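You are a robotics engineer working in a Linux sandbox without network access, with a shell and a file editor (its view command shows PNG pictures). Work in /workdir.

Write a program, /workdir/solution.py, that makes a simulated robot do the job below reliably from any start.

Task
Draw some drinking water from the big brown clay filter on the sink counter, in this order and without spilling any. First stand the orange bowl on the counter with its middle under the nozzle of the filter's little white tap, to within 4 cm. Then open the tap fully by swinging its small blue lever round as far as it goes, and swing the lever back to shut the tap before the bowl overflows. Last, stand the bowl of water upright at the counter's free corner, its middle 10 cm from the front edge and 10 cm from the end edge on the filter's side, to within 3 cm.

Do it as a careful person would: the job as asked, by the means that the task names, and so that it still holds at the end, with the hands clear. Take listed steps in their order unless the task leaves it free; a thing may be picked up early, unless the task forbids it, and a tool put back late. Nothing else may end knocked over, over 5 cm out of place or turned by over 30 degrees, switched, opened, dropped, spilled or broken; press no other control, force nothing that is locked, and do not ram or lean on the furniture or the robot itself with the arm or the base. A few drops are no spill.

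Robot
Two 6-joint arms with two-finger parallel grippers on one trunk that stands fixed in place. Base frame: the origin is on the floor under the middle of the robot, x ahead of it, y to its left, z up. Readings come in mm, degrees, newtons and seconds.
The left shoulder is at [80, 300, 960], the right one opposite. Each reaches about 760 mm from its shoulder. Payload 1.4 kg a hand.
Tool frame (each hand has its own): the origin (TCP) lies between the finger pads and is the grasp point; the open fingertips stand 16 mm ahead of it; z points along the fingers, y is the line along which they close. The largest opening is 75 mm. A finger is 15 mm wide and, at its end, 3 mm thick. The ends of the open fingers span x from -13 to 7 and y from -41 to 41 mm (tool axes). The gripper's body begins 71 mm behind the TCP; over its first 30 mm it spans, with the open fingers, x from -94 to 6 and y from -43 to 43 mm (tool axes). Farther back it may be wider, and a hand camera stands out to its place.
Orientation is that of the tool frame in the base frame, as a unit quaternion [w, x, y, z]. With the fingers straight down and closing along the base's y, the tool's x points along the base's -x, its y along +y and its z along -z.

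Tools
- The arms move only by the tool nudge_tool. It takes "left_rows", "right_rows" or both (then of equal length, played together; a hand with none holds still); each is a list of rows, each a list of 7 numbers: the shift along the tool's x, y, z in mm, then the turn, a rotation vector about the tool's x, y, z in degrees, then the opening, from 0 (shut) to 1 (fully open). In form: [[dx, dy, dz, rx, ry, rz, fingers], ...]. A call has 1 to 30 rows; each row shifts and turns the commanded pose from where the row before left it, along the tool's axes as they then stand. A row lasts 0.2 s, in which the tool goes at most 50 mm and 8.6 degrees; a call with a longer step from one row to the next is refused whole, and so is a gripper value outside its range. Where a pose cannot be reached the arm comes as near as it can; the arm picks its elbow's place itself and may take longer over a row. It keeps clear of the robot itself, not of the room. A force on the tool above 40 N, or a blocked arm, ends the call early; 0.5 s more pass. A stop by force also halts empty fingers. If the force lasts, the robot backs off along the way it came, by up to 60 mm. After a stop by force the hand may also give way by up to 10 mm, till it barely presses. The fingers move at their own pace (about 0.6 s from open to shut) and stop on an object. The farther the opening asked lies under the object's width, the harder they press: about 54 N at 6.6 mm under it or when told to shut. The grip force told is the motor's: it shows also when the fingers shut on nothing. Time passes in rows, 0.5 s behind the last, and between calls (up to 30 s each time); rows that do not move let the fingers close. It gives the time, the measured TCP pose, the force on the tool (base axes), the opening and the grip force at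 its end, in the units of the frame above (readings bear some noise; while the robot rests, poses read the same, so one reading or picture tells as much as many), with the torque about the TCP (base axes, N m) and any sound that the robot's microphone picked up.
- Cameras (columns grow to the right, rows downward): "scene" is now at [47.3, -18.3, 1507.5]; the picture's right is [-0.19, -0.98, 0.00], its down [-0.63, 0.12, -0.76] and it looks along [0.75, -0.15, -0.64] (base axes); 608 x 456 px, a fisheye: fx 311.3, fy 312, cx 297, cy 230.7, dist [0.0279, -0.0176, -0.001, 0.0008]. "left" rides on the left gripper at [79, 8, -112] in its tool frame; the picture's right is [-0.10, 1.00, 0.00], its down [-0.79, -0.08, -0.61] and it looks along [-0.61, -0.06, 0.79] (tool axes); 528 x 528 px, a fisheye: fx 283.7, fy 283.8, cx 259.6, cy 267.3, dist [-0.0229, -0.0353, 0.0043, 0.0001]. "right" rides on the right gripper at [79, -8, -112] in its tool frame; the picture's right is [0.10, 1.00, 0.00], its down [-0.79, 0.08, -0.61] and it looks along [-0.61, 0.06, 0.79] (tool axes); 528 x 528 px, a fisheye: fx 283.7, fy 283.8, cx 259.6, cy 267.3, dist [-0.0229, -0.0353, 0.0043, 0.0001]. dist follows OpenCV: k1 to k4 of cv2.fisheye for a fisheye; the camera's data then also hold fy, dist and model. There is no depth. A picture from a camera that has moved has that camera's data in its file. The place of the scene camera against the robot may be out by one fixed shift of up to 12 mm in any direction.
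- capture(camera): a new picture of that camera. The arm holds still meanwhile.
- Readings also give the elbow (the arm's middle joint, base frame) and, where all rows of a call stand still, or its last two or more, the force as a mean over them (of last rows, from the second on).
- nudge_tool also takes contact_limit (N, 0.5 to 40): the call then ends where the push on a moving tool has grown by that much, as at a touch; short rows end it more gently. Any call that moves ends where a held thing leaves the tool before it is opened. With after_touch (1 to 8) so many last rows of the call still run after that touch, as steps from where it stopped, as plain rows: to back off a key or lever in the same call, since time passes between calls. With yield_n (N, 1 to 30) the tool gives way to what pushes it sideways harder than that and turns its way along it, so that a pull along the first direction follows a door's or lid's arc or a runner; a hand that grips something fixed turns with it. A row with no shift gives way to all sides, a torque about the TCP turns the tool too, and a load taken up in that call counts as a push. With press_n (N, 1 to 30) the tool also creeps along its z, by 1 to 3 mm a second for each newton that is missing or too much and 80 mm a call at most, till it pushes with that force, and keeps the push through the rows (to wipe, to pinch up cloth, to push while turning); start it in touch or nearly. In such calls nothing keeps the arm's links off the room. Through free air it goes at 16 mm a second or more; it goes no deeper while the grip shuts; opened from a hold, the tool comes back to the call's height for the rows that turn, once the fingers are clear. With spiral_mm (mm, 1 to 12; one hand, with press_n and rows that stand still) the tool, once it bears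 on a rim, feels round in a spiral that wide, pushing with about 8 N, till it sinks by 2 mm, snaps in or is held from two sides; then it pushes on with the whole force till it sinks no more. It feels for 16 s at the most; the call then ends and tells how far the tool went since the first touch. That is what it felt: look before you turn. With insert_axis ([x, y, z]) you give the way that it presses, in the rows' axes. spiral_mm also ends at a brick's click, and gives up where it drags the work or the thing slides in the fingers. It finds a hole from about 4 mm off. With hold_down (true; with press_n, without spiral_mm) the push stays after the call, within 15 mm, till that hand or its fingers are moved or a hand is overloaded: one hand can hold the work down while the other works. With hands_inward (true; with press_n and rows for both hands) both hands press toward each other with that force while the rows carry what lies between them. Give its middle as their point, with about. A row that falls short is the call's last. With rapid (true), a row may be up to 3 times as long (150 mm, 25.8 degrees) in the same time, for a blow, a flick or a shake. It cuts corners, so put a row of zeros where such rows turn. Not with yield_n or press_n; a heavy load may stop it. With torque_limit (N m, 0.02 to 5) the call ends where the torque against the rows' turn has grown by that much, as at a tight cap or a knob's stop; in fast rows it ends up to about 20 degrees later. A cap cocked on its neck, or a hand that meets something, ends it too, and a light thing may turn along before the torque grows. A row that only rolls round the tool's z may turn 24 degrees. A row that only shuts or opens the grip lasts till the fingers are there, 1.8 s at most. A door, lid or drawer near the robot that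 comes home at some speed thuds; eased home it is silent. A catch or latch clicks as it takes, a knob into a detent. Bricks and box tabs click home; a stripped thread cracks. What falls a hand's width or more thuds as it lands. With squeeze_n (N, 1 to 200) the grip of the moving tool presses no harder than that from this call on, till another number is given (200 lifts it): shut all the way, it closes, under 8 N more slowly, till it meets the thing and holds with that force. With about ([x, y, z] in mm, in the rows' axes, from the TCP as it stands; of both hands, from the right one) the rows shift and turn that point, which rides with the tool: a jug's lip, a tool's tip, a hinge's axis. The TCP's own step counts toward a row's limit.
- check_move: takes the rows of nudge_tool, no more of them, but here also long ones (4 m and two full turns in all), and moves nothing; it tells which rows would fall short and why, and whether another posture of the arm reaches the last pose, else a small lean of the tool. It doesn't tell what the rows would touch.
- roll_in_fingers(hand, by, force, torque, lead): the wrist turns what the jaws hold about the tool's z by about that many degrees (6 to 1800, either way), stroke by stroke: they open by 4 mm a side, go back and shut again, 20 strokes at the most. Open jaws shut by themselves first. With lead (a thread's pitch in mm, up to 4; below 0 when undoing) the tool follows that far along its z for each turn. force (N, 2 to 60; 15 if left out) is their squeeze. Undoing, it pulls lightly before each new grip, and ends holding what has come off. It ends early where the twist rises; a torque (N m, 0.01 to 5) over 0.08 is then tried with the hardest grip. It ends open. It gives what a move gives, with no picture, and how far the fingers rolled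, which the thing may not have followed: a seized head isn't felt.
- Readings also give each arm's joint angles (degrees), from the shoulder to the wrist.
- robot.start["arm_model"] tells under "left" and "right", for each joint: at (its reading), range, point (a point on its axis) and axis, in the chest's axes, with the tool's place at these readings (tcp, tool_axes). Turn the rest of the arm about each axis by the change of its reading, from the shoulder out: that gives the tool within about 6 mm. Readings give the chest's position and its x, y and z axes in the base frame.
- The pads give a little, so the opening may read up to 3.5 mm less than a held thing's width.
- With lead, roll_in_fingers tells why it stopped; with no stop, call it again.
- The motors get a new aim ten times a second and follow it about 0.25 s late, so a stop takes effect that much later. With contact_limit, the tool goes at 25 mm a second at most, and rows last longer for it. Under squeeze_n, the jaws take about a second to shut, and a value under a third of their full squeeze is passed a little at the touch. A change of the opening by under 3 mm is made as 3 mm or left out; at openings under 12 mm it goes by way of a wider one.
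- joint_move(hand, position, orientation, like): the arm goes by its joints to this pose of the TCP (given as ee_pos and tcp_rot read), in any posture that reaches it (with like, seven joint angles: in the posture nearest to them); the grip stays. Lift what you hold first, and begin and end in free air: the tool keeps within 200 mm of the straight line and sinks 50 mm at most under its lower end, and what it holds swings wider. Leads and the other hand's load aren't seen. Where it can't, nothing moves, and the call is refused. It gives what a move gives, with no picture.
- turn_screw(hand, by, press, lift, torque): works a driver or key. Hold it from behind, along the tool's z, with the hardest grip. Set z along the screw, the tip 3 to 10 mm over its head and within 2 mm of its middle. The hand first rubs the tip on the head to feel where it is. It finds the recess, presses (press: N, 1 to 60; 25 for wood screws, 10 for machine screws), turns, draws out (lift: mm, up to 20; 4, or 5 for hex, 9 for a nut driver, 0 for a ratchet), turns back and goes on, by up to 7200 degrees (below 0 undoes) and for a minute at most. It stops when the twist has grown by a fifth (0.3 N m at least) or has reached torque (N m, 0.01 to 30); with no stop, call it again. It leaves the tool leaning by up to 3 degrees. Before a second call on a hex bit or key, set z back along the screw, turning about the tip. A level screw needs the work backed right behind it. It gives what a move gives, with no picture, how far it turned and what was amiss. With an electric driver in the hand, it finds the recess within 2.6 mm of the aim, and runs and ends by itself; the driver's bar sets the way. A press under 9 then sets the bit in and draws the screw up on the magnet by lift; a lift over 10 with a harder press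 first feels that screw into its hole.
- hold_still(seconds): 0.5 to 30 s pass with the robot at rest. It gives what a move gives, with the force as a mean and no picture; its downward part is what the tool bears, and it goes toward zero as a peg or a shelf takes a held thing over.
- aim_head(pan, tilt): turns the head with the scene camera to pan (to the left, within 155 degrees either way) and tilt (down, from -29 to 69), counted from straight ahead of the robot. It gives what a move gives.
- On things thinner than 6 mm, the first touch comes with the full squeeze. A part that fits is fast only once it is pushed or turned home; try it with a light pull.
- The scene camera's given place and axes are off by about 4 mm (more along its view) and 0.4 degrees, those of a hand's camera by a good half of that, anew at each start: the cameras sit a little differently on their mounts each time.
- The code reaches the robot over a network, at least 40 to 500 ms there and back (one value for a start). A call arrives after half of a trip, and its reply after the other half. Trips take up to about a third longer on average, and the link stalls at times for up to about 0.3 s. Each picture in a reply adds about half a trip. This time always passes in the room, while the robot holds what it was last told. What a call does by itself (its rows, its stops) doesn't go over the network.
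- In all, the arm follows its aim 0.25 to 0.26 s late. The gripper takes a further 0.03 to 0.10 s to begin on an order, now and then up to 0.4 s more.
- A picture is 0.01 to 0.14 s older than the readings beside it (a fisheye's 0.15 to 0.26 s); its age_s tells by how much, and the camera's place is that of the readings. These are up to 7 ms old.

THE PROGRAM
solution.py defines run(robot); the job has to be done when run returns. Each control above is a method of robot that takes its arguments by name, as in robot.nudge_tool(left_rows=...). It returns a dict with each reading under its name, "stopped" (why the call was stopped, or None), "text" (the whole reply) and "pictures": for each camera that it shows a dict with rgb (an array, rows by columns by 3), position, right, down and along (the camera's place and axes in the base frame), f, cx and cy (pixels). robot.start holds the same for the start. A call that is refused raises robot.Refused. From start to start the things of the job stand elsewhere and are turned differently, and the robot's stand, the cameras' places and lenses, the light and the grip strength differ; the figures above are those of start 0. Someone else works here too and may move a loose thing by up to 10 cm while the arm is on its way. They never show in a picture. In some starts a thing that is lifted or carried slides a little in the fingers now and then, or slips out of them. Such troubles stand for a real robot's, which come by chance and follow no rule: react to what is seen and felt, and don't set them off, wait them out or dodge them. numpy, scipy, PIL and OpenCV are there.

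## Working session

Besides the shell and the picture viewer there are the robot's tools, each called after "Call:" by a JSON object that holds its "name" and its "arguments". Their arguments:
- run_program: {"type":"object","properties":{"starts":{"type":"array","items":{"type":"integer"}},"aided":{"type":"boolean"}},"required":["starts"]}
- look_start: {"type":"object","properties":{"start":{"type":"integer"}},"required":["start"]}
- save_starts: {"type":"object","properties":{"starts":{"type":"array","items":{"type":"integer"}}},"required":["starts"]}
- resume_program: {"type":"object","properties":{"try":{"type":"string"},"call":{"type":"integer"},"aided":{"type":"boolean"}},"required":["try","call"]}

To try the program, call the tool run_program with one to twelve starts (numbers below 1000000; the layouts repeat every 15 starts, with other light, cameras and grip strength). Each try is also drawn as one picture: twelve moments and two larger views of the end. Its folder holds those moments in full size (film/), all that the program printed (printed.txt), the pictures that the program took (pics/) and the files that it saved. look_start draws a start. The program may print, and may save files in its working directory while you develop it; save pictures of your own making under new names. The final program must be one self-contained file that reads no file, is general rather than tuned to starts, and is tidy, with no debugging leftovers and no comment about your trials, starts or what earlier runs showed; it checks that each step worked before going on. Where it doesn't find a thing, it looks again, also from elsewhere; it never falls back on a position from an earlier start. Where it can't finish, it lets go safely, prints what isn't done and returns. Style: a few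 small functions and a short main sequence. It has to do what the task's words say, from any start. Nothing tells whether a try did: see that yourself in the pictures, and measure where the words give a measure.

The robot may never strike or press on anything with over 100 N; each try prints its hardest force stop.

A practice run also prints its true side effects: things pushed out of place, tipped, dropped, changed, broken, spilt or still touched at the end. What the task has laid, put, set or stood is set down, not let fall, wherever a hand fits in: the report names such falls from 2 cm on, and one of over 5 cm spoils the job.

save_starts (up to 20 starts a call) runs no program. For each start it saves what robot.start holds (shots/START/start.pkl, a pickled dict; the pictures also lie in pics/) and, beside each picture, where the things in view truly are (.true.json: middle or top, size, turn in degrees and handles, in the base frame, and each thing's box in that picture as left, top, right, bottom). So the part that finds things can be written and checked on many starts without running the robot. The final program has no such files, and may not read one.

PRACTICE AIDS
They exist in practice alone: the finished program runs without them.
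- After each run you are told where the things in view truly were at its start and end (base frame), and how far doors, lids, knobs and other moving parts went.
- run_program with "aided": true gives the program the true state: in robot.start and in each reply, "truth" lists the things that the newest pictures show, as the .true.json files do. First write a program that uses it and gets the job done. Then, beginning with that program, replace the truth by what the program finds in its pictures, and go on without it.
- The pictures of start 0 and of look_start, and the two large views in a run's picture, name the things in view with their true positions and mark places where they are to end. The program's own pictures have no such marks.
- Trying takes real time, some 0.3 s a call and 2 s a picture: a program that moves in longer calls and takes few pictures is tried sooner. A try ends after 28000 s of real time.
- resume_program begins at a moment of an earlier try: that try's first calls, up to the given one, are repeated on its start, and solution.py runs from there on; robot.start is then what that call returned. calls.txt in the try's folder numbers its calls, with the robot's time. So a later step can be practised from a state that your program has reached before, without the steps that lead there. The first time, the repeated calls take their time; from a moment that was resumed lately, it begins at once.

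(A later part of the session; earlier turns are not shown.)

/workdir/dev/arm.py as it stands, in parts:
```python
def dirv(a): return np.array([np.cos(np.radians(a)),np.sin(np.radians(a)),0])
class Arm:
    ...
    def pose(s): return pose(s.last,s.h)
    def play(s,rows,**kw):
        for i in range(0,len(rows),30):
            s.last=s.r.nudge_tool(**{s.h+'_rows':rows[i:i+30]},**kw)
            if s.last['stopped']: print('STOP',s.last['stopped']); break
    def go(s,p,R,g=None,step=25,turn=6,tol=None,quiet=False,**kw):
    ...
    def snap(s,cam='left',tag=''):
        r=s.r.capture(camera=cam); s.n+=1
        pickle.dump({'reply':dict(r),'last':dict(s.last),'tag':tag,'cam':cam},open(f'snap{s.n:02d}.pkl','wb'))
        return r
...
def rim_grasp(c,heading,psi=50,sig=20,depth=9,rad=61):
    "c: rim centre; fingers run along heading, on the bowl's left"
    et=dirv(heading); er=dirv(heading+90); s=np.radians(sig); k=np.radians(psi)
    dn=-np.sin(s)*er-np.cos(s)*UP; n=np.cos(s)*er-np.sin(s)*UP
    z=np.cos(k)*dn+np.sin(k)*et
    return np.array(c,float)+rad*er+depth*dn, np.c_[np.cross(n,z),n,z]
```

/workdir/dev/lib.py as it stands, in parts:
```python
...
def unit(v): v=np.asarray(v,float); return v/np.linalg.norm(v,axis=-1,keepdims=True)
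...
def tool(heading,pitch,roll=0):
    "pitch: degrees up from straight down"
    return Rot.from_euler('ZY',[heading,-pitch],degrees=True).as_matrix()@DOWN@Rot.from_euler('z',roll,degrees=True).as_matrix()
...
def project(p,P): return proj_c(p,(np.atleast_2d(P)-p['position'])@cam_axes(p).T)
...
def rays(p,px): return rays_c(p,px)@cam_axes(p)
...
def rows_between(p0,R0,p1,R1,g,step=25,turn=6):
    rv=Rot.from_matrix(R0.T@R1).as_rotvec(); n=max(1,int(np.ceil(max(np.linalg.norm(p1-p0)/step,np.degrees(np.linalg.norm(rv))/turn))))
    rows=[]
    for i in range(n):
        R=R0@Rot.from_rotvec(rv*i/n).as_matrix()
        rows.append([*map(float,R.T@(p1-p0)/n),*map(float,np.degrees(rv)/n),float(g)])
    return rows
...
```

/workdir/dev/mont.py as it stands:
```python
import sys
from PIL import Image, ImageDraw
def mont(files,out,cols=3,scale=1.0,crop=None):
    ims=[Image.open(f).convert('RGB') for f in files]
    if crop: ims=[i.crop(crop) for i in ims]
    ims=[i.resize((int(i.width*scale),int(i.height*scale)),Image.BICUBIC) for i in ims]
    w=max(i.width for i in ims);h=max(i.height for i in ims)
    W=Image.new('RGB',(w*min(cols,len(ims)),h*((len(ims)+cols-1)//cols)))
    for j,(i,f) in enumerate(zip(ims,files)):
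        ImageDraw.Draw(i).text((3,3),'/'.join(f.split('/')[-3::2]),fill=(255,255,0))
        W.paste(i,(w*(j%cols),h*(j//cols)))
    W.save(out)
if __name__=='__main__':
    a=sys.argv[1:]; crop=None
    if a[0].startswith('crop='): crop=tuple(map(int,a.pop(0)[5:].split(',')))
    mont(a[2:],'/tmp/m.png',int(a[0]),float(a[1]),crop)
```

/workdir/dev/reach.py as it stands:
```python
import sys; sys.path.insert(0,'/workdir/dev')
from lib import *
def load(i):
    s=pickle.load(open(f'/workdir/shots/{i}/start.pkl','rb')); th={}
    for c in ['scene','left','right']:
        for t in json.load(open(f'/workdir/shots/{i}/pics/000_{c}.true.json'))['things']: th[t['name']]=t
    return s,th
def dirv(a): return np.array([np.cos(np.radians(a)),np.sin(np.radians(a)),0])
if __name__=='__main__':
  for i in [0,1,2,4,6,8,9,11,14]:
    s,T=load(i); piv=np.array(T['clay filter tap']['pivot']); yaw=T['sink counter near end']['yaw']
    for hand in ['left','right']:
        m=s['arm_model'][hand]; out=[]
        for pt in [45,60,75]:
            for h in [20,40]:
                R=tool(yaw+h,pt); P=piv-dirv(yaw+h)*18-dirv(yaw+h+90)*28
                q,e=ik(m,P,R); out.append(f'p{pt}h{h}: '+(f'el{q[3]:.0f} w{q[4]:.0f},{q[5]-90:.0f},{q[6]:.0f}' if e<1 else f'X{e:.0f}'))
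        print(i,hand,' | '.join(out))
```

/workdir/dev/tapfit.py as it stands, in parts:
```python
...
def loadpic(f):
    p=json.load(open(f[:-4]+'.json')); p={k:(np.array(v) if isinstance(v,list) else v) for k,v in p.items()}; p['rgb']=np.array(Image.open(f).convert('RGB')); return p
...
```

```bash
cd /workdir; cat > dev/vis.py <<'E'
RING=np.c_[np.cos(np.arange(48)*np.pi/24),np.sin(np.arange(48)*np.pi/24),np.zeros(48)]
DIRS=RING[::2,:2]
BOWL_R=62.
def rotv(v): return Rot.from_rotvec(np.radians(v)).as_matrix()
def blobs(mask,least):
    n,lab,st,cen=cv2.connectedComponentsWithStats(mask.astype(np.uint8))
    return [lab==k for k in np.argsort(-st[:,4]) if k and st[k,4]>=least]
def pixels(mask,up=1): return (np.argwhere(mask)[:,::-1]+.5)/up-.5
def support(px): return (px@DIRS.T).max(0)
def bowl_pixels(pic):
    im=cv2.resize(pic['rgb'],None,fx=2,fy=2).astype(np.float32); r,g,b=im[...,0],im[...,1],im[...,2]
    o=np.where((r>g)&(g>b+8)&(r>150),r-b,0)
    core=blobs(cv2.morphologyEx(((o>120)&(g>0.2*r)&(g<0.8*r)).astype(np.uint8),cv2.MORPH_OPEN,np.ones((5,5))),600)
    if not core: return None
    lev=np.percentile(r[core[0]],70)
    m=(r>0.68*lev)&(r-b>60)&(r>=g-10)
    n,lab=cv2.connectedComponents(m.astype(np.uint8))
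    keep=np.unique(lab[core[0]&m])
    return pixels(np.isin(lab,keep),2)
def fit_rim(pic,px,zfix=None,tilt=6.,R=BOWL_R):
    h=support(px); d=rays(pic,px[::7]); mid=unit(d.mean(0)); 
    c0=pic['position']+mid*R/np.tan(np.arccos((d@mid).min()))
    def res(x):
        e=support(project(pic,x[:3]+R*RING@rotv([x[3],x[4],0]).T))-h
        return np.r_[e,x[3:]/tilt,0 if zfix is None else x[2]-zfix]
    s=least_squares(res,np.r_[c0,0,0],loss='soft_l1',f_scale=.5)
    s=least_squares(res,s.x,loss='cauchy',f_scale=.7)
    return s.x,np.abs(s.fun[:24])
E
cat > /tmp/b1.py <<'E'
import sys,glob; sys.path.insert(0,'/workdir/dev')
from reach import *
from tapfit import loadpic
from PIL import Image
exec(open('/workdir/dev/vis.py').read())
E=[]
for i in list(range(15))+[15,16,17,24,26,41,56,1001,5003,77777]:
    s,T=load(i); p=s['pictures']['scene']; px=bowl_pixels(p)
    x,e=fit_rim(p,px,tilt=.3); y,e2=fit_rim(p,px,926,tilt=.3); t=np.array(T['bowl']['centre'])+[0,0,28]
    print(i,x[:3]-t,np.median(e).round(2),e.max().round(1),'| fixed',y[:3]-t,np.median(e2).round(2), 'ratio',(np.linalg.norm(x[:3]-p['position'])/np.linalg.norm(t-p['position'])).round(3))
W=Image.new('RGB',(1600,600))
for k,(d,t) in enumerate([('005_start11',[564,171,926]),('005_start9',[607,52,926])]):
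    for j,f in enumerate(sorted(glob.glob(f'/workdir/runs/{d}/pics/*_left.png'))[1:5]):
        p=loadpic(f); px=bowl_pixels(p); x,e=fit_rim(p,px); print(f[-30:],x[:3]-t,x[3:],np.median(e).round(2),e.max().round(1))
        im=p['rgb'].copy(); cv2.polylines(im,[project(p,x[:3]+62*RING@rotv([x[3],x[4],0]).T).round().astype(np.int32)],True,(0,255,0))
        cv2.polylines(im,[cv2.convexHull(px.round().astype(np.int32))],True,(0,100,255))
        W.paste(Image.fromarray(im[:300,50:450]),(400*j,300*k))
W.save('/tmp/m.png')
E
python3 /tmp/b1.py
```

```text
0 [-18.2   3.9  27.3] 0.1 0.4 | fixed [3.5 7.1 0.2] 1.05 ratio 0.959
1 [-23.1 -15.   25. ] 0.11 2.8 | fixed [-2.  -6.2  0.2] 0.89 ratio 0.953
2 [-16.5  -3.1  30.5] 0.11 0.4 | fixed [5.3 1.5 0.2] 1.32 ratio 0.955
3 [15.1  8.8 -0.9] 0.75 4.3 | fixed [14.1  8.4 -0. ] 0.72 ratio 1.016
4 [-34.2 -13.1  34.6] 0.1 0.7 | fixed [-2.8 -4.2  0.2] 1.39 ratio 0.939
5 [-17.5 -12.3  34.4] 0.13 0.7 | fixed [ 7.6 -2.3  0.2] 1.31 ratio 0.948
6 [-38.3 -15.4  31.2] 0.13 0.9 | fixed [-8.9 -6.4  0.2] 0.97 ratio 0.939
7 [-19.7  -3.5  38.2] 0.33 5.3 | fixed [22.9  9.2  0.1] 1.08 ratio 0.951
8 [-10.   -7.1  38.6] 0.09 0.8 | fixed [16.   2.4  0.2] 1.41 ratio 0.949
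9 [-40.6  -4.5  42.5] 0.16 0.5 | fixed [ 1.9 -4.7  0.2] 1.78 ratio 0.927
10 [-16.6 -10.2  33.9] 0.1 0.5 | fixed [ 4.8 -2.6  0.2] 1.36 ratio 0.948
11 [-26.3  -3.1  28.6] 0.11 0.5 | fixed [-1.8  4.8  0.2] 1.0 ratio 0.951
12 [-28.2  -8.4  42.1] 0.1 1.8 | fixed [13.4 -4.9  0.2] 1.74 ratio 0.939
13 [-19.7 -12.5  37.6] 0.18 0.8 | fixed [ 4.8 -6.9  0.2] 1.45 ratio 0.94
14 [-33.3 -10.4  38.8] 0.18 1.7 | fixed [5.  1.8 0.2] 1.26 ratio 0.94
15 [-22.5   4.2  47.3] 0.16 0.7 | fixed [17.2 10.7  0.2] 1.97 ratio 0.937
16 [-22.5 -13.9  29.8] 0.19 1.3 | fixed [ 1.6 -0.6  0.3] 0.98 ratio 0.95
17 [-31.2  -6.7  39.7] 0.12 0.7 | fixed [-1.8  2.   0.2] 1.48 ratio 0.934
24 [-31.   -1.7  32.3] 0.14 0.6 | fixed [ 2.2 -1.2  0.2] 1.23 ratio 0.945
26 [-22.4  -4.1  38.2] 0.14 0.5 | fixed [ 9.7 10.7  0.2] 1.38 ratio 0.947
41 [-24.8 -16.8  29.7] 0.12 0.5 | fixed [ 1.5 -5.6  0.2] 1.06 ratio 0.948
56 [-28.8  -4.1  41. ] 0.15 0.5 | fixed [4.6 9.3 0.2] 1.44 ratio 0.937
1001 [-35.8   1.2  39.2] 0.18 0.4 | fixed [1.9 6.5 0.2] 1.4 ratio 0.934
5003 [-19.9  -7.6  34.7] 0.12 0.4 | fixed [3.  1.4 0.2] 1.4 ratio 0.946
77777 [-25.7  -1.2  40.3] 0.14 1.1 | fixed [9.3 4.1 0.2] 1.76 ratio 0.938
/005_start11/pics/007_left.png [-30.8   5.8 -32.1] [-0.   9.1] 0.16 0.3
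/005_start11/pics/009_left.png [-1.8 -0.1  8.4] [-0.9  3.2] 0.17 0.6
/005_start11/pics/012_left.png [-7.9  1.7 -8.1] [-0.8  3.6] 0.13 0.5
/005_start11/pics/014_left.png [ 26.7 -15.  -17.5] [-1.9 -0.2] 0.51 2.4
s/005_start9/pics/006_left.png [  9.9 -14.7  52.7] [-3.5 -7.3] 0.14 0.7
s/005_start9/pics/008_left.png [ 25.8 -24.7  80.7] [ -6.3 -13. ] 0.19 1.3
s/005_start9/pics/011_left.png [-11.1  -4.7  34.2] [-3.8 -8. ] 0.26 3.5
s/005_start9/pics/013_left.png [-42.6  -1.4  -6.2] [ -4.4 -15.2] 0.58 5.9
```

View /tmp/m.png

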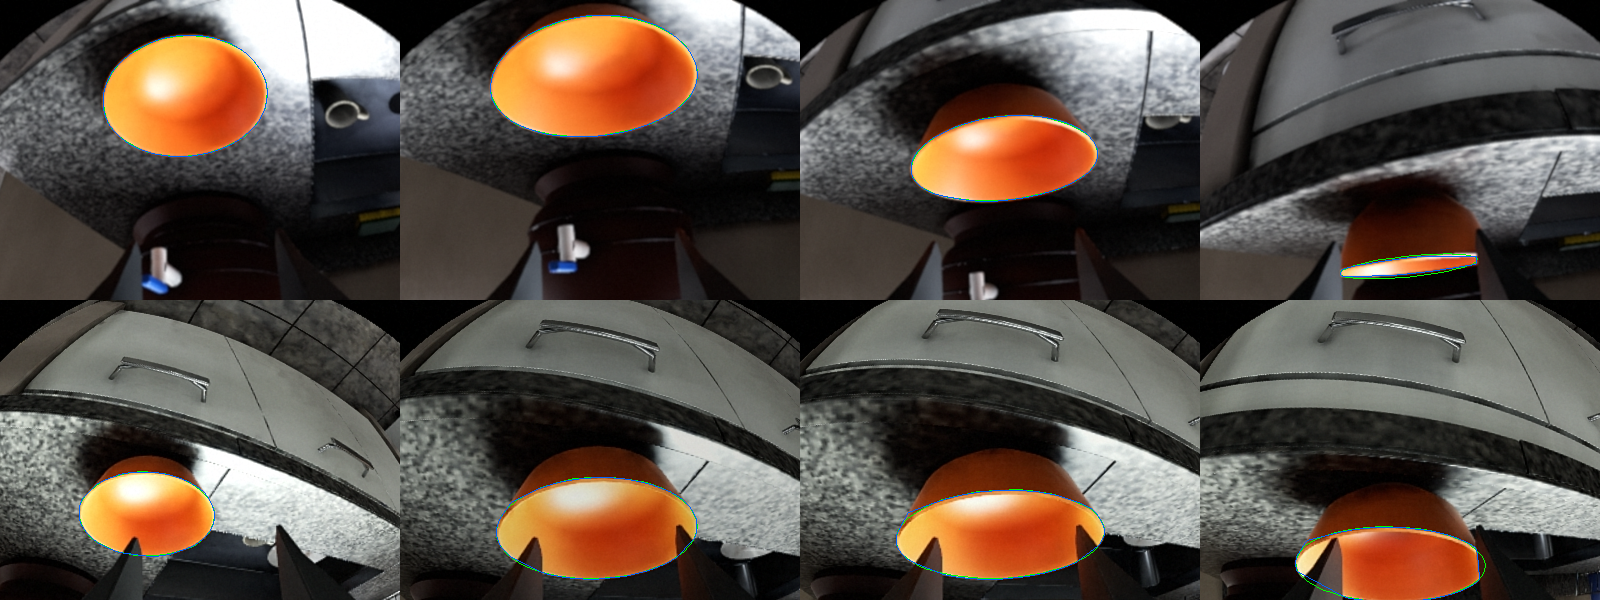

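```bash
cd /workdir; sed -i 's/BOWL_R=62./BOWL_R=65./' dev/vis.py; sed -i 's/rad=61/rad=64/' dev/arm.py; cat > dev/e3.py <<'E'
def truth(r,n):
    for t in r.get('truth',[]):
        if t['name']==n: return t
def see_bowl(a,tag=''):
    r=a.snap(tag='bowl'); p=r['pictures']['left']; x,e=fit_rim(p,bowl_pixels(p)); t=truth(r,'bowl')
    print('  bowl',tag,x[:3],'err',x[:3]-t['centre']-[0,0,28] if t else None,'tilt',x[3:],'res',np.median(e).round(2),e.max().round(1),'true',t and (t['centre'],t['tilt'],t['yaw']),'age',p['age_s'])
    return x
def run(robot):
    T={t['name']:t for t in robot.start['truth']}
    piv=np.array(T['clay filter tap']['pivot']); yaw=T['sink counter near end']['yaw']; c=np.array(T['bowl']['centre'])+[0,0,28]
    a=Arm(robot)
    p,R=a.pose()
    a.go(p+[0,0,100],R,quiet=True)
    a.go([380,300,1060],tool(0,45),quiet=True)
    robot.aim_head(pan=5,tilt=48)
    P,R=rim_grasp(c,yaw+35,56)
    a.go(P+[0,0,90]-dirv(yaw+35)*70,R)
    for k in range(3):
        x=see_bowl(a,f'settle{k}'); a.last=robot.hold_still(seconds=0.7); print('   ',a.pose()[0])
    P,R=rim_grasp(x[:3],yaw+35,56)
    a.go(P+[0,0,60]-dirv(yaw+35)*20,R,g=.55,step=15)
    for k in range(2):
        x=see_bowl(a,f'settle{k}'); a.last=robot.hold_still(seconds=0.7)
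    P,R=rim_grasp(x[:3],yaw+35,56)
    a.go(P+[0,0,35],R,step=10,tol=2); x=see_bowl(a,'close')
    a.go(P,R,step=8,tol=2); a.snap()
    a.go(*a.pose(),g=0); print('open',a.last['left_opening'],a.last['left_finger_force'])
    def tb(tag):
        a.snap(); r=a.snap('scene'); t=truth(r,'bowl'); print('  ',tag,t['centre'],t['tilt'],t['yaw'],'rel',np.array(t['centre'])-a.pose()[0],'open',a.last['left_opening'],'F',a.last['left_ft_force'],a.last['left_wrist_torque']); return np.array(t['centre'])
    b=tb('gripped')
    a.go(a.pose()[0]+[0,0,25],R,step=6); b=tb('lifted')
    goal=piv-dirv(yaw)*30; goal[2]=b[2]
    a.go(a.pose()[0]+(goal-b)*.5,R,step=12); b=tb('half')
    goal[2]=b[2]
    a.go(a.pose()[0]+goal-b,R,step=12); b=tb('there')
    for k in range(8):
        a.play(rows_between(np.zeros(3),R,np.array([0,0,-6.]),R,0,3)+[[0,0,0,0,0,0,0]]*3); r=a.snap('scene'); t=truth(r,'bowl')
        print('  down',a.pose()[0],t['centre'],t['tilt'],a.last.get('left_mean force'),a.last['left_wrist_torque'])
        if t['centre'][2]<=898.5 and k>1 and locals().get('hit'): break
        hit=t['centre'][2]<=898.5
    a.go(*a.pose(),g=.55); tb('released')
    a.go(a.pose()[0]+[0,0,45]-dirv(yaw+35)*30,R,step=10); see_bowl(a,'after')
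E
cat dev/lib.py dev/arm.py dev/vis.py dev/e3.py > solution.py
```

```text
(no output)
```

Call:
{"name": "run_program", "arguments": {"starts": [9], "aided": true}}

```text
start 9: the program crashed; ended at 45 s after 54 calls; force stops 0; side effects: none; picture: runs/006_start9/film.png
truly, at the start (base frame, mm): bowl middle [607.0, 52.0, 898.0], turned -162.0 degrees; sink counter near end top [573.0, -64.0, 870.0], turned -45.0 degrees; clay filter tap middle [615.0, -141.0, 1026.0], turned to 0.0 degrees (shut 0.0, open 80.0); clay water filter middle [732.0, -258.0, 995.0], turned -135.0 degrees
truly, at the end (base frame, mm): bowl middle [608.0, -124.0, 898.0], turned -145.0 degrees; sink counter near end top [573.0, -64.0, 870.0], turned -45.0 degrees; clay filter tap middle [615.0, -141.0, 1026.0], turned to 0.0 degrees (shut 0.0, open 80.0); clay water filter middle [732.0, -258.0, 995.0], turned -135.0 degrees; clay filter top chamber middle [750.0, -276.0, 1220.0], turned -135.0 degrees; used coffee cup middle [929.0, 128.0, 760.0], turned 25.0 degrees
truly, parts that move: clay filter tap turns from 0 (shut) to 80 (open) degrees: 0 at the start, 0 to 0 on the way, 0 at the end
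 -3.4] [-0.05, -0.08, 0.01]
go [615.1  14.  937.9] err [ 0.5  1.9 14.8] [ 0.3 -0.9 -0.8] F [-6.2, 3.7, -1.8] t 25.5
   half [610.0, -33.0, 916.0] 2 -154.0 rel [ -5.6 -48.9 -36.7] open 2.2 F [-6.2, 3.7, -1.8] [-0.02, -0.1, -0.07]
go [609.4 -80.9 952.7] err [ 0.6 -0.3  1.6] [-0.3 -0.4  0.1] F [-11.5, 10.1, -2.8] t 28.0
   there [606.0, -128.0, 915.0] 2 -153.0 rel [ -4.  -46.8 -39.3] open 2.2 F [-11.5, 10.1, -2.8] [-0.01, -0.09, -0.07]
  down [610.4 -81.2 950.9] [606.0, -128.0, 911.0] 2 [-2.59, 2.18, 0.65] [0.04, 0.01, -0.05]
  down [610.3 -81.2 943.9] [606.0, -128.0, 904.0] 2 [0.35, -0.06, 1.18] [0.07, 0.06, -0.07]
  down [611.3 -81.4 939.5] [607.0, -129.0, 900.0] 2 [0.95, -0.86, 1.44] [0.07, 0.03, -0.08]
  down [612.9 -82.3 937.7] [608.0, -130.0, 899.0] 2 [1.71, -0.87, 2.12] [0.09, 0.1, -0.04]
  down [614.3 -84.1 937.1] [611.0, -132.0, 899.0] 1 [-1.35, 1.46, 2.02] [0.1, 0.13, -0.07]
  down [616.1 -85.2 936.4] [613.0, -133.0, 899.0] 1 [-0.74, 0.58, 2.45] [0.12, 0.14, -0.04]
  down [617.3 -86.3 936.1] [615.0, -135.0, 899.0] 1 [0.32, 0.12, 3.85] [0.12, 0.17, -0.08]
  down [618.9 -87.9 936. ] [617.0, -136.0, 899.0] 2 [-0.81, 0.88, 4.0] [0.12, 0.16, -0.05]
go [618.9 -87.9 936. ] err [1.1 0.6 2.3] [-0.2 -0.2  0.1] F [1.8, -1.2, 0.5] t 42.6
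   released [617.0, -137.0, 898.0] 0 -152.0 rel [ -3.  -49.7 -40.3] open 41.2 F [1.8, -1.2, 0.5] [0.01, 0.03, 0.0]
go [590.5 -82.1 983.3] err [ -5.5   5.5 -46.3] [ 0.7  1.1 -0.3] F [0.3, -0.3, -2.4] t 44.5
Traceback (most recent call last):
  File "solution.py", line 148, in run
    a.go(a.pose()[0]+[0,0,45]-dirv(yaw+35)*30,R,step=10); see_bowl(a,'after')
                                                          ~~~~~~~~^^^^^^^^^^^
  File "solution.py", line 111, in see_bowl
    r=a.snap(tag='bowl'); p=r['pictures']['left']; x,e=fit_rim(p,bowl_pixels(p)); t=truth(r,'bowl')
                                                       ~~~~~~~^^^^^^^^^^^^^^^^^^
  File "solution.py", line 99, in fit_rim
    h=support(px); d=rays(pic,px[::7]); mid=unit(d.mean(0));
  File "solution.py", line 87, in support
    def support(px): return (px@DIRS.T).max(0)
                             ~~^~~~~~~
ValueError: matmul: Input operand 0 does not have enough dimensions (has 0, gufunc core with signature (n?,k),(k,m?)->(n?,m?) requires 1)
```

```bash
cd /workdir; d=$(ls -d runs/* | tail -1); echo $d; cat $d/printed.txt | cut -c1-200
```

```text
runs/006_start9
go [ 548.6  124.2 1007.5] err [-0.9  3.7  3.2] [ 0.5 -0.5  0.5] F [-6.4, 2.1, -1.7] t 7.5
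  bowl settle0 [610.2  39.2 947.2] err [  3.2 -12.8  21.2] tilt [-0.7 -4.9] res 0.19 1.7 true ([607.0, 52.0, 898.0], 0, -162.0) age 0.223
    [ 547.6  127.8 1010.8]
  bowl settle1 [610.4  41.1 947.4] err [  3.4 -10.9  21.4] tilt [-0.6 -5.1] res 0.18 1.1 true ([607.0, 52.0, 898.0], 0, -162.0) age 0.242
    [ 547.7  127.7 1010.9]
  bowl settle2 [610.1  41.5 947.5] err [  3.1 -10.5  21.5] tilt [-0.6 -5. ] res 0.1 0.6 true ([607.0, 52.0, 898.0], 0, -162.0) age 0.252
    [ 547.7  127.7 1011. ]
go [601. 105. 999.] err [ 1.5 -0.9  4.8] [-0.4 -0.9 -0.3] F [-10.2, 3.9, -2.7] t 13.0
  bowl settle0 [609.8  42.1 943.1] err [ 2.8 -9.9 17.1] tilt [-0.5 -4.6] res 0.21 0.9 true ([607.0, 52.0, 898.0], 0, -162.0) age 0.227
  bowl settle1 [609.8  43.2 943.4] err [ 2.8 -8.8 17.4] tilt [-0.6 -4.7] res 0.19 0.9 true ([607.0, 52.0, 898.0], 0, -162.0) age 0.226
go [620.4 103.2 969.9] err [-2.5 -1.9 -3.1] [-0.   0.7  0. ] F [-9.6, 2.3, -2.4] t 17.2
go [620.4 103.2 969.9] err [ 0.4 -1.7  0.5] [-0.1  0.   0. ] F [-4.0, 0.7, 0.6] t 18.0
  bowl close [609.2  46.7 941.7] err [ 2.2 -5.3 15.7] tilt [-0.8 -5. ] res 0.27 6.9 true ([607.0, 52.0, 898.0], 0, -162.0) age 0.231
go [620.4 103.2 934.9] err [ 1.9 -0.4  5.5] [-0.2 -0.5  0.2] F [0.0, -0.6, 3.2] t 19.7
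go [620.4 103.2 934.9] err [ 0.9 -0.5 -0.1] [-0.2 -0.1 -0. ] F [0.0, -0.3, 2.3] t 20.4
go [621.3 102.7 934.8] err [-0.1 -0.1 -0.6] [0.1 0.  0.1] F [-1.8, 0.4, 1.0] t 21.4
open 2.2 53.1
   gripped [614.0, 48.0, 900.0] 3 -153.0 rel [ -7.2 -54.6 -34.2] open 2.2 F [-1.8, 0.4, 1.0] [-0.07, 0.0, 0.03]
go [621.2 102.6 959.2] err [ -3.5   1.3 -21.3] [0.5 1.9 0. ] F [1.5, -1.1, -3.4] t 23.2
   lifted [609.0, 50.0, 903.0] 5 -153.0 rel [ -8.7 -53.9 -34.9] open 2.2 F [1.5, -1.1, -3.4] [-0.05, -0.08, 0.01]
go [615.1  14.  937.9] err [ 0.5  1.9 14.8] [ 0.3 -0.9 -0.8] F [-6.2, 3.7, -1.8] t 25.5
   half [610.0, -33.0, 916.0] 2 -154.0 rel [ -5.6 -48.9 -36.7] open 2.2 F [-6.2, 3.7, -1.8] [-0.02, -0.1, -0.07]
go [609.4 -80.9 952.7] err [ 0.6 -0.3  1.6] [-0.3 -0.4  0.1] F [-11.5, 10.1, -2.8] t 28.0
   there [606.0, -128.0, 915.0] 2 -153.0 rel [ -4.  -46.8 -39.3] open 2.2 F [-11.5, 10.1, -2.8] [-0.01, -0.09, -0.07]
  down [610.4 -81.2 950.9] [606.0, -128.0, 911.0] 2 [-2.59, 2.18, 0.65] [0.04, 0.01, -0.05]
  down [610.3 -81.2 943.9] [606.0, -128.0, 904.0] 2 [0.35, -0.06, 1.18] [0.07, 0.06, -0.07]
  down [611.3 -81.4 939.5] [607.0, -129.0, 900.0] 2 [0.95, -0.86, 1.44] [0.07, 0.03, -0.08]
  down [612.9 -82.3 937.7] [608.0, -130.0, 899.0] 2 [1.71, -0.87, 2.12] [0.09, 0.1, -0.04]
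  down [614.3 -84.1 937.1] [611.0, -132.0, 899.0] 1 [-1.35, 1.46, 2.02] [0.1, 0.13, -0.07]
  down [616.1 -85.2 936.4] [613.0, -133.0, 899.0] 1 [-0.74, 0.58, 2.45] [0.12, 0.14, -0.04]
  down [617.3 -86.3 936.1] [615.0, -135.0, 899.0] 1 [0.32, 0.12, 3.85] [0.12, 0.17, -0.08]
  down [618.9 -87.9 936. ] [617.0, -136.0, 899.0] 2 [-0.81, 0.88, 4.0] [0.12, 0.16, -0.05]
go [618.9 -87.9 936. ] err [1.1 0.6 2.3] [-0.2 -0.2  0.1] F [1.8, -1.2, 0.5] t 42.6
   released [617.0, -137.0, 898.0] 0 -152.0 rel [ -3.  -49.7 -40.3] open 41.2 F [1.8, -1.2, 0.5] [0.01, 0.03, 0.0]
go [590.5 -82.1 983.3] err [ -5.5   5.5 -46.3] [ 0.7  1.1 -0.3] F [0.3, -0.3, -2.4] t 44.5
Traceback (most recent call last):
  File "solution.py", line 148, in run
    a.go(a.pose()[0]+[0,0,45]-dirv(yaw+35)*30,R,step=10); see_bowl(a,'after')
                                                          ~~~~~~~~^^^^^^^^^^^
  File "solution.py", line 111, in see_bowl
    r=a.snap(tag='bowl'); p=r['pictures']['left']; x,e=fit_rim(p,bowl_pixels(p)); t=truth(r,'bowl')
                                                       ~~~~~~~^^^^^^^^^^^^^^^^^^
  File "solution.py", line 99, in fit_rim
    h=support(px); d=rays(pic,px[::7]); mid=unit(d.mean(0));
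  File "solution.py", line 87, in support
    def support(px): return (px@DIRS.T).max(0)
                             ~~^~~~~~~
ValueError: matmul: Input operand 0 does not have enough dimensions (has 0, gufunc core with signature (n?,k),(k,m?)->(n?,m?) requires 1)
```

```bash
cd /workdir; cat >> dev/vis.py <<'E'
def lever_points(angle):
    box=np.array([[a,b,z] for a in(-6.5,34.5) for b in(-6,6) for z in(-5,5)],float); mid=box.mean(0)
    pts=np.concatenate([box-np.sign(box-mid)*c for c in([0,1.5,1.5],[1.5,0,1.5],[1.5,1.5,0])])
    return pts@rotv([0,0,angle]).T
BODY=np.r_[8*RING[::2]+[0,0,-43],8*RING[::2]+[0,0,-5],9.8*RING[::2,[2,0,1]]+[-38,0,-22]]
def tap_pixels(pic,guess,reach=110):
    im=pic['rgb'].astype(np.float32); U=3
    x,y=np.round(guess).astype(int); x0,y0=max(x-reach,0),max(y-reach-30,0)
    c=cv2.resize(im[y0:y+reach,x0:x+reach],None,fx=U,fy=U)
    r,g,b=c[...,0],c[...,1],c[...,2]
    blue=cv2.morphologyEx(((b-r>0.4*b)&(b-g>0.2*b)&(b-r>14)).astype(np.uint8),cv2.MORPH_OPEN,np.ones((5,5)))
    parts=blobs(cv2.dilate(blue,np.ones((41,41))),200)
    k=max(parts,key=lambda m:(m&(blue>0)).sum()/(1+(np.linalg.norm(pixels(m,U).mean(0)+[x0,y0]-guess)/60)**2)); blue=k&(blue>0)
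    lo=c.min(2); near=cv2.dilate(blue.astype(np.uint8),np.ones((45,45)))>0
    near[int(np.argwhere(blue)[:,0].min()):]=False
    lev=np.percentile(lo[near],90)
    white=cv2.morphologyEx(((lo>0.5*lev)&~blue).astype(np.uint8),cv2.MORPH_OPEN,np.ones((13,13)))
    n,lab=cv2.connectedComponents(white); k=np.bincount(lab[near],minlength=n)[1:].argmax()+1; white=lab==k
    return pixels(blue,U)+[x0,y0],pixels(white,U)+[x0,y0]
def tap_model(pic,x,yaw):
    Q=rotv(x[3:6])@rotv([0,0,yaw+180])
    return [project(pic,m@Q.T+x[:3]) for m in (lever_points(x[6]),BODY)]
def fit_tap(pic,guess,yaw,angle=0,loose=False):
    b,w=tap_pixels(pic,project(pic,guess)[0]); h=np.r_[support(b),support(w)]
    d=np.linalg.norm(guess-pic['position']); c0=pic['position']+rays(pic,b.mean(0))[0]*d
    def res(x):
        return np.r_[np.concatenate([support(m) for m in tap_model(pic,x,yaw)])-h,x[3:6]/5,(x[6]-angle)/(40 if loose else .3)]
    s=least_squares(res,np.r_[c0,0,0,0,angle],loss='soft_l1',f_scale=.7)
    s=least_squares(res,s.x,loss='cauchy',f_scale=1)
    return s.x,np.abs(s.fun[:48]),(b,w)
E
cat > dev/e4.py <<'E'
def truth(r,n):
    for t in r.get('truth',[]):
        if t['name']==n: return t
def see_bowl(a,tag=''):
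    r=a.snap(tag='bowl'); p=r['pictures']['left']; x,e=fit_rim(p,bowl_pixels(p)); t=truth(r,'bowl')
    print('  bowl',tag,x[:3],'err',x[:3]-t['centre']-[0,0,28] if t else None,'tilt',x[3:],'res',np.median(e).round(2),e.max().round(1),'true',t and (t['centre'],t['tilt'],t['yaw']))
    return x
def see_tap(a,guess,yaw,angle=0,loose=False,tag=''):
    r=a.snap(tag='tap'); p=r['pictures']['left']; t=truth(r,'clay filter tap')
    try: x,e,_=fit_tap(p,guess,yaw,angle,loose)
    except Exception as ex: print('fit failed',ex); return np.r_[guess,0,0,0,angle]
    print('  tap',tag,x[:3],'rot',x[3:6],'angle',x[6].round(1),'true',t and t['now'],'res',np.median(e).round(2),e.max().round(1),'t',a.last['t'])
    return x
def run(robot):
    T={t['name']:t for t in robot.start['truth']}
    piv=np.array(T['clay filter tap']['pivot'])+[0,0,1]; yaw=T['sink counter near end']['yaw']; c=np.array(T['bowl']['centre'])+[0,0,28]
    a=Arm(robot)
    p,R=a.pose()
    a.go(p+[0,0,100],R,quiet=True)
    a.go([380,300,1060],tool(0,45),quiet=True)
    robot.aim_head(pan=5,tilt=48)
    hd=yaw+35
    P,R=rim_grasp(c,hd,56)
    a.go(P+[0,0,90]-dirv(hd)*70,R,quiet=True); x=see_bowl(a)
    P,R=rim_grasp(x[:3],hd,56)
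    a.go(P+[0,0,55]-dirv(hd)*15,R,g=.55,step=15,tol=4,quiet=True); x=see_bowl(a)
    P,R=rim_grasp(x[:3],hd,56,depth=11)
    a.go(P+[0,0,30],R,step=10,tol=2,quiet=True)
    a.go(P,R,step=8,tol=2,quiet=True)
    a.go(*a.pose(),g=0,quiet=True); print('open',a.last['left_opening'],a.last['left_finger_force'])
    P=a.pose()[0]; b=np.array(truth(a.snap('scene'),'bowl')['centre'])
    a.go(P+[0,0,20],R,step=6,tol=4,quiet=True)
    d=piv-dirv(yaw)*24-b; d[2]=0
    for k in (1,2,3): a.go(P+d*k/3+[0,0,20],R,step=12,tol=4,quiet=True)
    a.go(P+d,R,step=6,tol=2,quiet=True)
    a.go(*a.pose(),g=.55,quiet=True)
    a.go(P+d+[0,0,40],R,step=8,tol=5,quiet=True)
    a.go(P+d+[0,0,70]-dirv(hd)*70,R,step=20,quiet=True); see_bowl(a); see_tap(a,piv,yaw)
    h=20; R=tool(yaw+h,90); pv=-R[:,2]; qv=-R[:,1]
    def tcp(x,p,q,side): return x[:3]+pv*(p+16)+qv*(q+side*37.5)+[0,0,-4]
    a.go(piv+pv*120+[0,0,30],R,g=1); x=see_tap(a,piv,yaw)
    a.go(tcp(x,55,-32,1),R,tol=3); x=see_tap(a,x[:3],yaw)
    a.go(tcp(x,18,-32,1),R,tol=1.5,step=10); x=see_tap(a,x[:3],yaw)
    a.snap('scene')
    def path(pts,side,step):
        cur=a.pose()[0]; rows=[]
        for p,q in pts:
            n=tcp(x,p,q,side); rows+=rows_between(cur,R,n,R,1,step); cur=n
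        a.play(rows); m=a.pose()[0]-tcp(x,0,0,side); print('path end',pts[-1],'at',np.array([m@pv,m@qv,m[2]]),'F',a.last['left_ft_force'],a.last['left_wrist_torque'],a.last['t'],a.last['text'][-100:] if 'sound' in a.last['text'] else '')
    path([(20,-10),(22.7,1.9),(20.7,9.5),(16.2,16),(12,20)],1,8)
    see_tap(a,x[:3],yaw,70,True); r=a.snap('scene'); print(r['truth'][0], a.last['text'])
    path([(26,10+75),(24,43),(0,43)],-1,15)
    see_tap(a,x[:3],yaw,70,True)
    path([(0,33),(10,26.5),(17,17.3),(21,6),(22.7,-1.9),(20,-11)],-1,8)
    see_tap(a,x[:3],yaw,5,True); a.snap('scene')
    path([(22,10),(70,30)],-1,12)
    see_tap(a,x[:3],yaw,5,True)
    P,R=rim_grasp(piv-dirv(yaw)*24+[0,0,-100],hd,56)
    a.go(P+[0,0,80]-dirv(hd)*70,R,quiet=True); a.snap(); r=a.snap('scene'); print(r['truth'][0])
E
cat dev/lib.py dev/arm.py dev/vis.py dev/e4.py > solution.py
```

```text
(no output)
```

Call:
{"name": "run_program", "arguments": {"starts": [2], "aided": true}}

```text
start 2: the program ran to its end; ended at 62 s after 53 calls; force stops 0; side effects: none; picture: runs/007_start2/film.png
truly, at the start (base frame, mm): bowl middle [513.0, 159.0, 898.0], turned 173.0 degrees; sink counter near end top [502.0, 78.0, 870.0], turned -45.0 degrees; clay filter tap middle [544.0, 0.0, 1026.0], turned to 0.0 degrees (shut 0.0, open 80.0); clay water filter middle [661.0, -116.0, 995.0], turned -135.0 degrees
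truly, at the end (base frame, mm): bowl middle [538.0, 7.0, 898.0], turned 167.0 degrees; sink counter near end top [502.0, 78.0, 870.0], turned -45.0 degrees; clay filter tap middle [544.0, 0.0, 1026.0], turned to -0.0 degrees (shut 0.0, open 80.0); clay water filter middle [661.0, -116.0, 995.0], turned -135.0 degrees; clay filter top chamber middle [679.0, -134.0, 1220.0], turned -135.0 degrees; clay filter lid middle [679.0, -134.0, 1344.0], turned -45.0 degrees
truly, parts that move: clay filter tap turns from 0 (shut) to 80 (open) degrees: 0 at the start, 0 to 60.3 on the way, -0 at the end; sink window lever turns from 0 (shut) to 60 (open) degrees: -0 at the start, -0 to -0 on the way, -0 at the end
.57 2.7 t 37.2
go [ 445.2   40.7 1056. ] err [-1.7  0.4 -4.9] [0.3 0.9 0.3] F [5.3, -2.9, -1.2] t 40.1
  tap  [ 556.6  -11.9 1022.5] rot [ 0.4 -0.9 -2.3] angle -0.1 true 0.0 res 0.36 2.7 t 40.1
go [ 489.9   13.1 1018.5] err [-4.8  2.7  3.7] [ 0.1 -0.1  0.1] F [-4.0, 2.8, 0.1] t 41.8
go [ 489.9   13.1 1018.5] err [-0.5 -0.3 -0.8] [-0.  -0.   0.2] F [-2.9, 1.7, 0.8] t 42.8
  tap  [ 563.5  -11.  1025. ] rot [ 1.4 -1.3 -2.7] angle 0.0 true 0.0 res 0.35 5.6 t 42.8
go [ 530.3   -1.6 1021. ] err [ 1.3 -0.2  4.9] [-0.5 -1.   0.2] F [-4.5, 2.6, 0.0] t 45.0
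go [ 530.3   -1.6 1021. ] err [ 0.4 -0.8  0.4] [ 0.1 -0.2 -0.2] F [-3.4, 2.0, -0.4] t 46.0
  tap  [ 563.8   -9.4 1025.9] rot [ 2.1  0.3 -4.7] angle 2.6 true 0.0 res 0.33 8.9 t 46.0
path end (12, 20) at [ 9.3  0.6 -1.7] F [-4.0, 6.4, 0.6] [-0.15, -0.05, -0.01] 49.0 
  tap  [ 564.4  -12.6 1027.4] rot [ 1.6 -0.  -6.9] angle 31.4 true 25.0 res 1.23 16.5 t 49.0
{'name': 'bowl', 'centre': [538.0, 7.0, 898.0], 'size': [130.0, 124.0, 56.0], 'yaw': 167.0, 'tilt': 0, 'foot_top_z': [870.0, 926.0]} t: 49.0
left_ee_pos: [524.8, -33.3, 1020.2]
left_tcp_rot: [0.693, 0.138, 0.695, -0.133]
left_ft_force: [-4.0, 6.4, 0.6]
left_wrist_torque: [-0.15, -0.05, -0.01]
left_opening: 75.1
left_finger_force: 0.6
left_joint angles: [41.1, 23.7, 0.0, 112.8, -46.3, 109.0, -0.3]
left_elbow: [154.9, 216.9, 1202.0]
right_ee_pos: [396.8, -302.8, 884.4]
right_tcp_rot: [0.0, 0.001, 1.0, -0.003]
right_ft_force: [0.4, 0.1, -0.3]
right_wrist_torque: [-0.02, -0.02, 0.0]
right_opening: 75.1
right_finger_force: 0.0
right_joint angles: [-0.3, 26.8, 0.0, 93.3, 59.9, 90.4, -0.2]
right_elbow: [199.0, -300.9, 1195.9]
left joints allow a turn about the tool's z of: [110.0, -110.0]
chest position: [-0.2, 0.1, 960.0]
chest axes: [[1.0, 0.0, 0.0], [0.0, 1.0, -0.0001], [0.0, 0.0001, 1.0]]
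head pan, tilt: [5.0, 48.1]
path end (0, 43) at [ 2.8 61.7  5.2] F [-5.5, 3.1, 0.0] [0.0, -0.1, -0.03] 51.9 
  tap  [ 560.2   -9.4 1024.6] rot [ 4.2 -2.4 -2.6] angle 58.0 true 60.3 res 0.71 8.9 t 51.9
path end (20, -11) at [ 18.4   1.2 -13.6] F [-0.1, -2.6, -0.2] [0.08, -0.01, -0.01] 55.8 
  tap  [ 563.2   -9.2 1025.6] rot [1.6 2.3 3.9] angle 8.1 true 10.8 res 0.83 11.9 t 55.8
path end (70, 30) at [65.7 17.2  3. ] F [3.3, -1.6, 0.7] [0.07, 0.04, -0.08] 58.7 
  tap  [ 558.2  -11.1 1023.9] rot [ 0.4 -0.2 -1.5] angle -0.4 true -0.0 res 0.61 4.3 t 58.7
{'name': 'bowl', 'centre': [538.0, 7.0, 898.0], 'size': [130.0, 124.0, 56.0], 'yaw': 167.0, 'tilt': 0, 'foot_top_z': [870.0, 926.0]}
```

```bash
cd /workdir; d=$(ls -d runs/* | tail -1); echo $d; cat $d/printed.txt | grep -v '^right_\|^chest\|elbow' | cut -c1-250; ls $d/pics/*.png | xargs -n1 basename | tr '\n' ' '
```

```text
runs/007_start2
  bowl  [511.  155.6 920.9] err [-2.  -3.4 -5.1] tilt [-0.4 -0.1] res 0.12 0.6 true ([513.0, 159.0, 898.0], 0, 173.0)
  bowl  [511.9 157.8 921.4] err [-1.1 -1.2 -4.6] tilt [-0.3 -0.6] res 0.33 2.1 true ([513.0, 159.0, 898.0], 0, 173.0)
open 3.0 51.0
  bowl  [532.6   6.3 919.5] err [-5.4 -0.7 -6.5] tilt [-0.8 -3.1] res 0.85 6.6 true ([538.0, 7.0, 898.0], 0, 167.0)
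  tap  [ 554.9  -13.5 1022.7] rot [-0.6 -2.3  2.3] angle 0.1 true 0.0 res 0.57 2.7 t 37.2
go [ 445.2   40.7 1056. ] err [-1.7  0.4 -4.9] [0.3 0.9 0.3] F [5.3, -2.9, -1.2] t 40.1
  tap  [ 556.6  -11.9 1022.5] rot [ 0.4 -0.9 -2.3] angle -0.1 true 0.0 res 0.36 2.7 t 40.1
go [ 489.9   13.1 1018.5] err [-4.8  2.7  3.7] [ 0.1 -0.1  0.1] F [-4.0, 2.8, 0.1] t 41.8
go [ 489.9   13.1 1018.5] err [-0.5 -0.3 -0.8] [-0.  -0.   0.2] F [-2.9, 1.7, 0.8] t 42.8
  tap  [ 563.5  -11.  1025. ] rot [ 1.4 -1.3 -2.7] angle 0.0 true 0.0 res 0.35 5.6 t 42.8
go [ 530.3   -1.6 1021. ] err [ 1.3 -0.2  4.9] [-0.5 -1.   0.2] F [-4.5, 2.6, 0.0] t 45.0
go [ 530.3   -1.6 1021. ] err [ 0.4 -0.8  0.4] [ 0.1 -0.2 -0.2] F [-3.4, 2.0, -0.4] t 46.0
  tap  [ 563.8   -9.4 1025.9] rot [ 2.1  0.3 -4.7] angle 2.6 true 0.0 res 0.33 8.9 t 46.0
path end (12, 20) at [ 9.3  0.6 -1.7] F [-4.0, 6.4, 0.6] [-0.15, -0.05, -0.01] 49.0 
  tap  [ 564.4  -12.6 1027.4] rot [ 1.6 -0.  -6.9] angle 31.4 true 25.0 res 1.23 16.5 t 49.0
{'name': 'bowl', 'centre': [538.0, 7.0, 898.0], 'size': [130.0, 124.0, 56.0], 'yaw': 167.0, 'tilt': 0, 'foot_top_z': [870.0, 926.0]} t: 49.0
left_ee_pos: [524.8, -33.3, 1020.2]
left_tcp_rot: [0.693, 0.138, 0.695, -0.133]
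left_ft_force: [-4.0, 6.4, 0.6]
left_wrist_torque: [-0.15, -0.05, -0.01]
left_opening: 75.1
left_finger_force: 0.6
left_joint angles: [41.1, 23.7, 0.0, 112.8, -46.3, 109.0, -0.3]
left joints allow a turn about the tool's z of: [110.0, -110.0]
head pan, tilt: [5.0, 48.1]
path end (0, 43) at [ 2.8 61.7  5.2] F [-5.5, 3.1, 0.0] [0.0, -0.1, -0.03] 51.9 
  tap  [ 560.2   -9.4 1024.6] rot [ 4.2 -2.4 -2.6] angle 58.0 true 60.3 res 0.71 8.9 t 51.9
path end (20, -11) at [ 18.4   1.2 -13.6] F [-0.1, -2.6, -0.2] [0.08, -0.01, -0.01] 55.8 
  tap  [ 563.2   -9.2 1025.6] rot [1.6 2.3 3.9] angle 8.1 true 10.8 res 0.83 11.9 t 55.8
path end (70, 30) at [65.7 17.2  3. ] F [3.3, -1.6, 0.7] [0.07, 0.04, -0.08] 58.7 
  tap  [ 558.2  -11.1 1023.9] rot [ 0.4 -0.2 -1.5] angle -0.4 true -0.0 res 0.61 4.3 t 58.7
{'name': 'bowl', 'centre': [538.0, 7.0, 898.0], 'size': [130.0, 124.0, 56.0], 'yaw': 167.0, 'tilt': 0, 'foot_top_z': [870.0, 926.0]}
000_left.png 000_right.png 000_scene.png 006_left.png 009_left.png 017_scene.png 036_left.png 037_left.png 040_left.png 043_left.png 047_left.png 048_scene.png 050_left.png 051_scene.png 053_left.png 056_left.png 057_scene.png 059_left.png 062_left.png 063_scene.png 
```

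```bash
cd /workdir; d=runs/007_start2/pics; python3 dev/mont.py 4 0.85 $d/0{09,36,40,47,50,53,56,62}_left.png; python3 - <<'E'
from PIL import Image
a=Image.open('/tmp/m.png'); W=Image.new('RGB',(a.width,a.height+336)); W.paste(a,(0,0))
for j,n in enumerate(['017','051','057','063']): W.paste(Image.open(f'/workdir/runs/007_start2/pics/{n}_scene.png').crop((230,160,390,280)).resize((448,336),Image.BICUBIC),(448*j,a.height))
W.save('/tmp/m.png')
E
```

```text
(no output)
```

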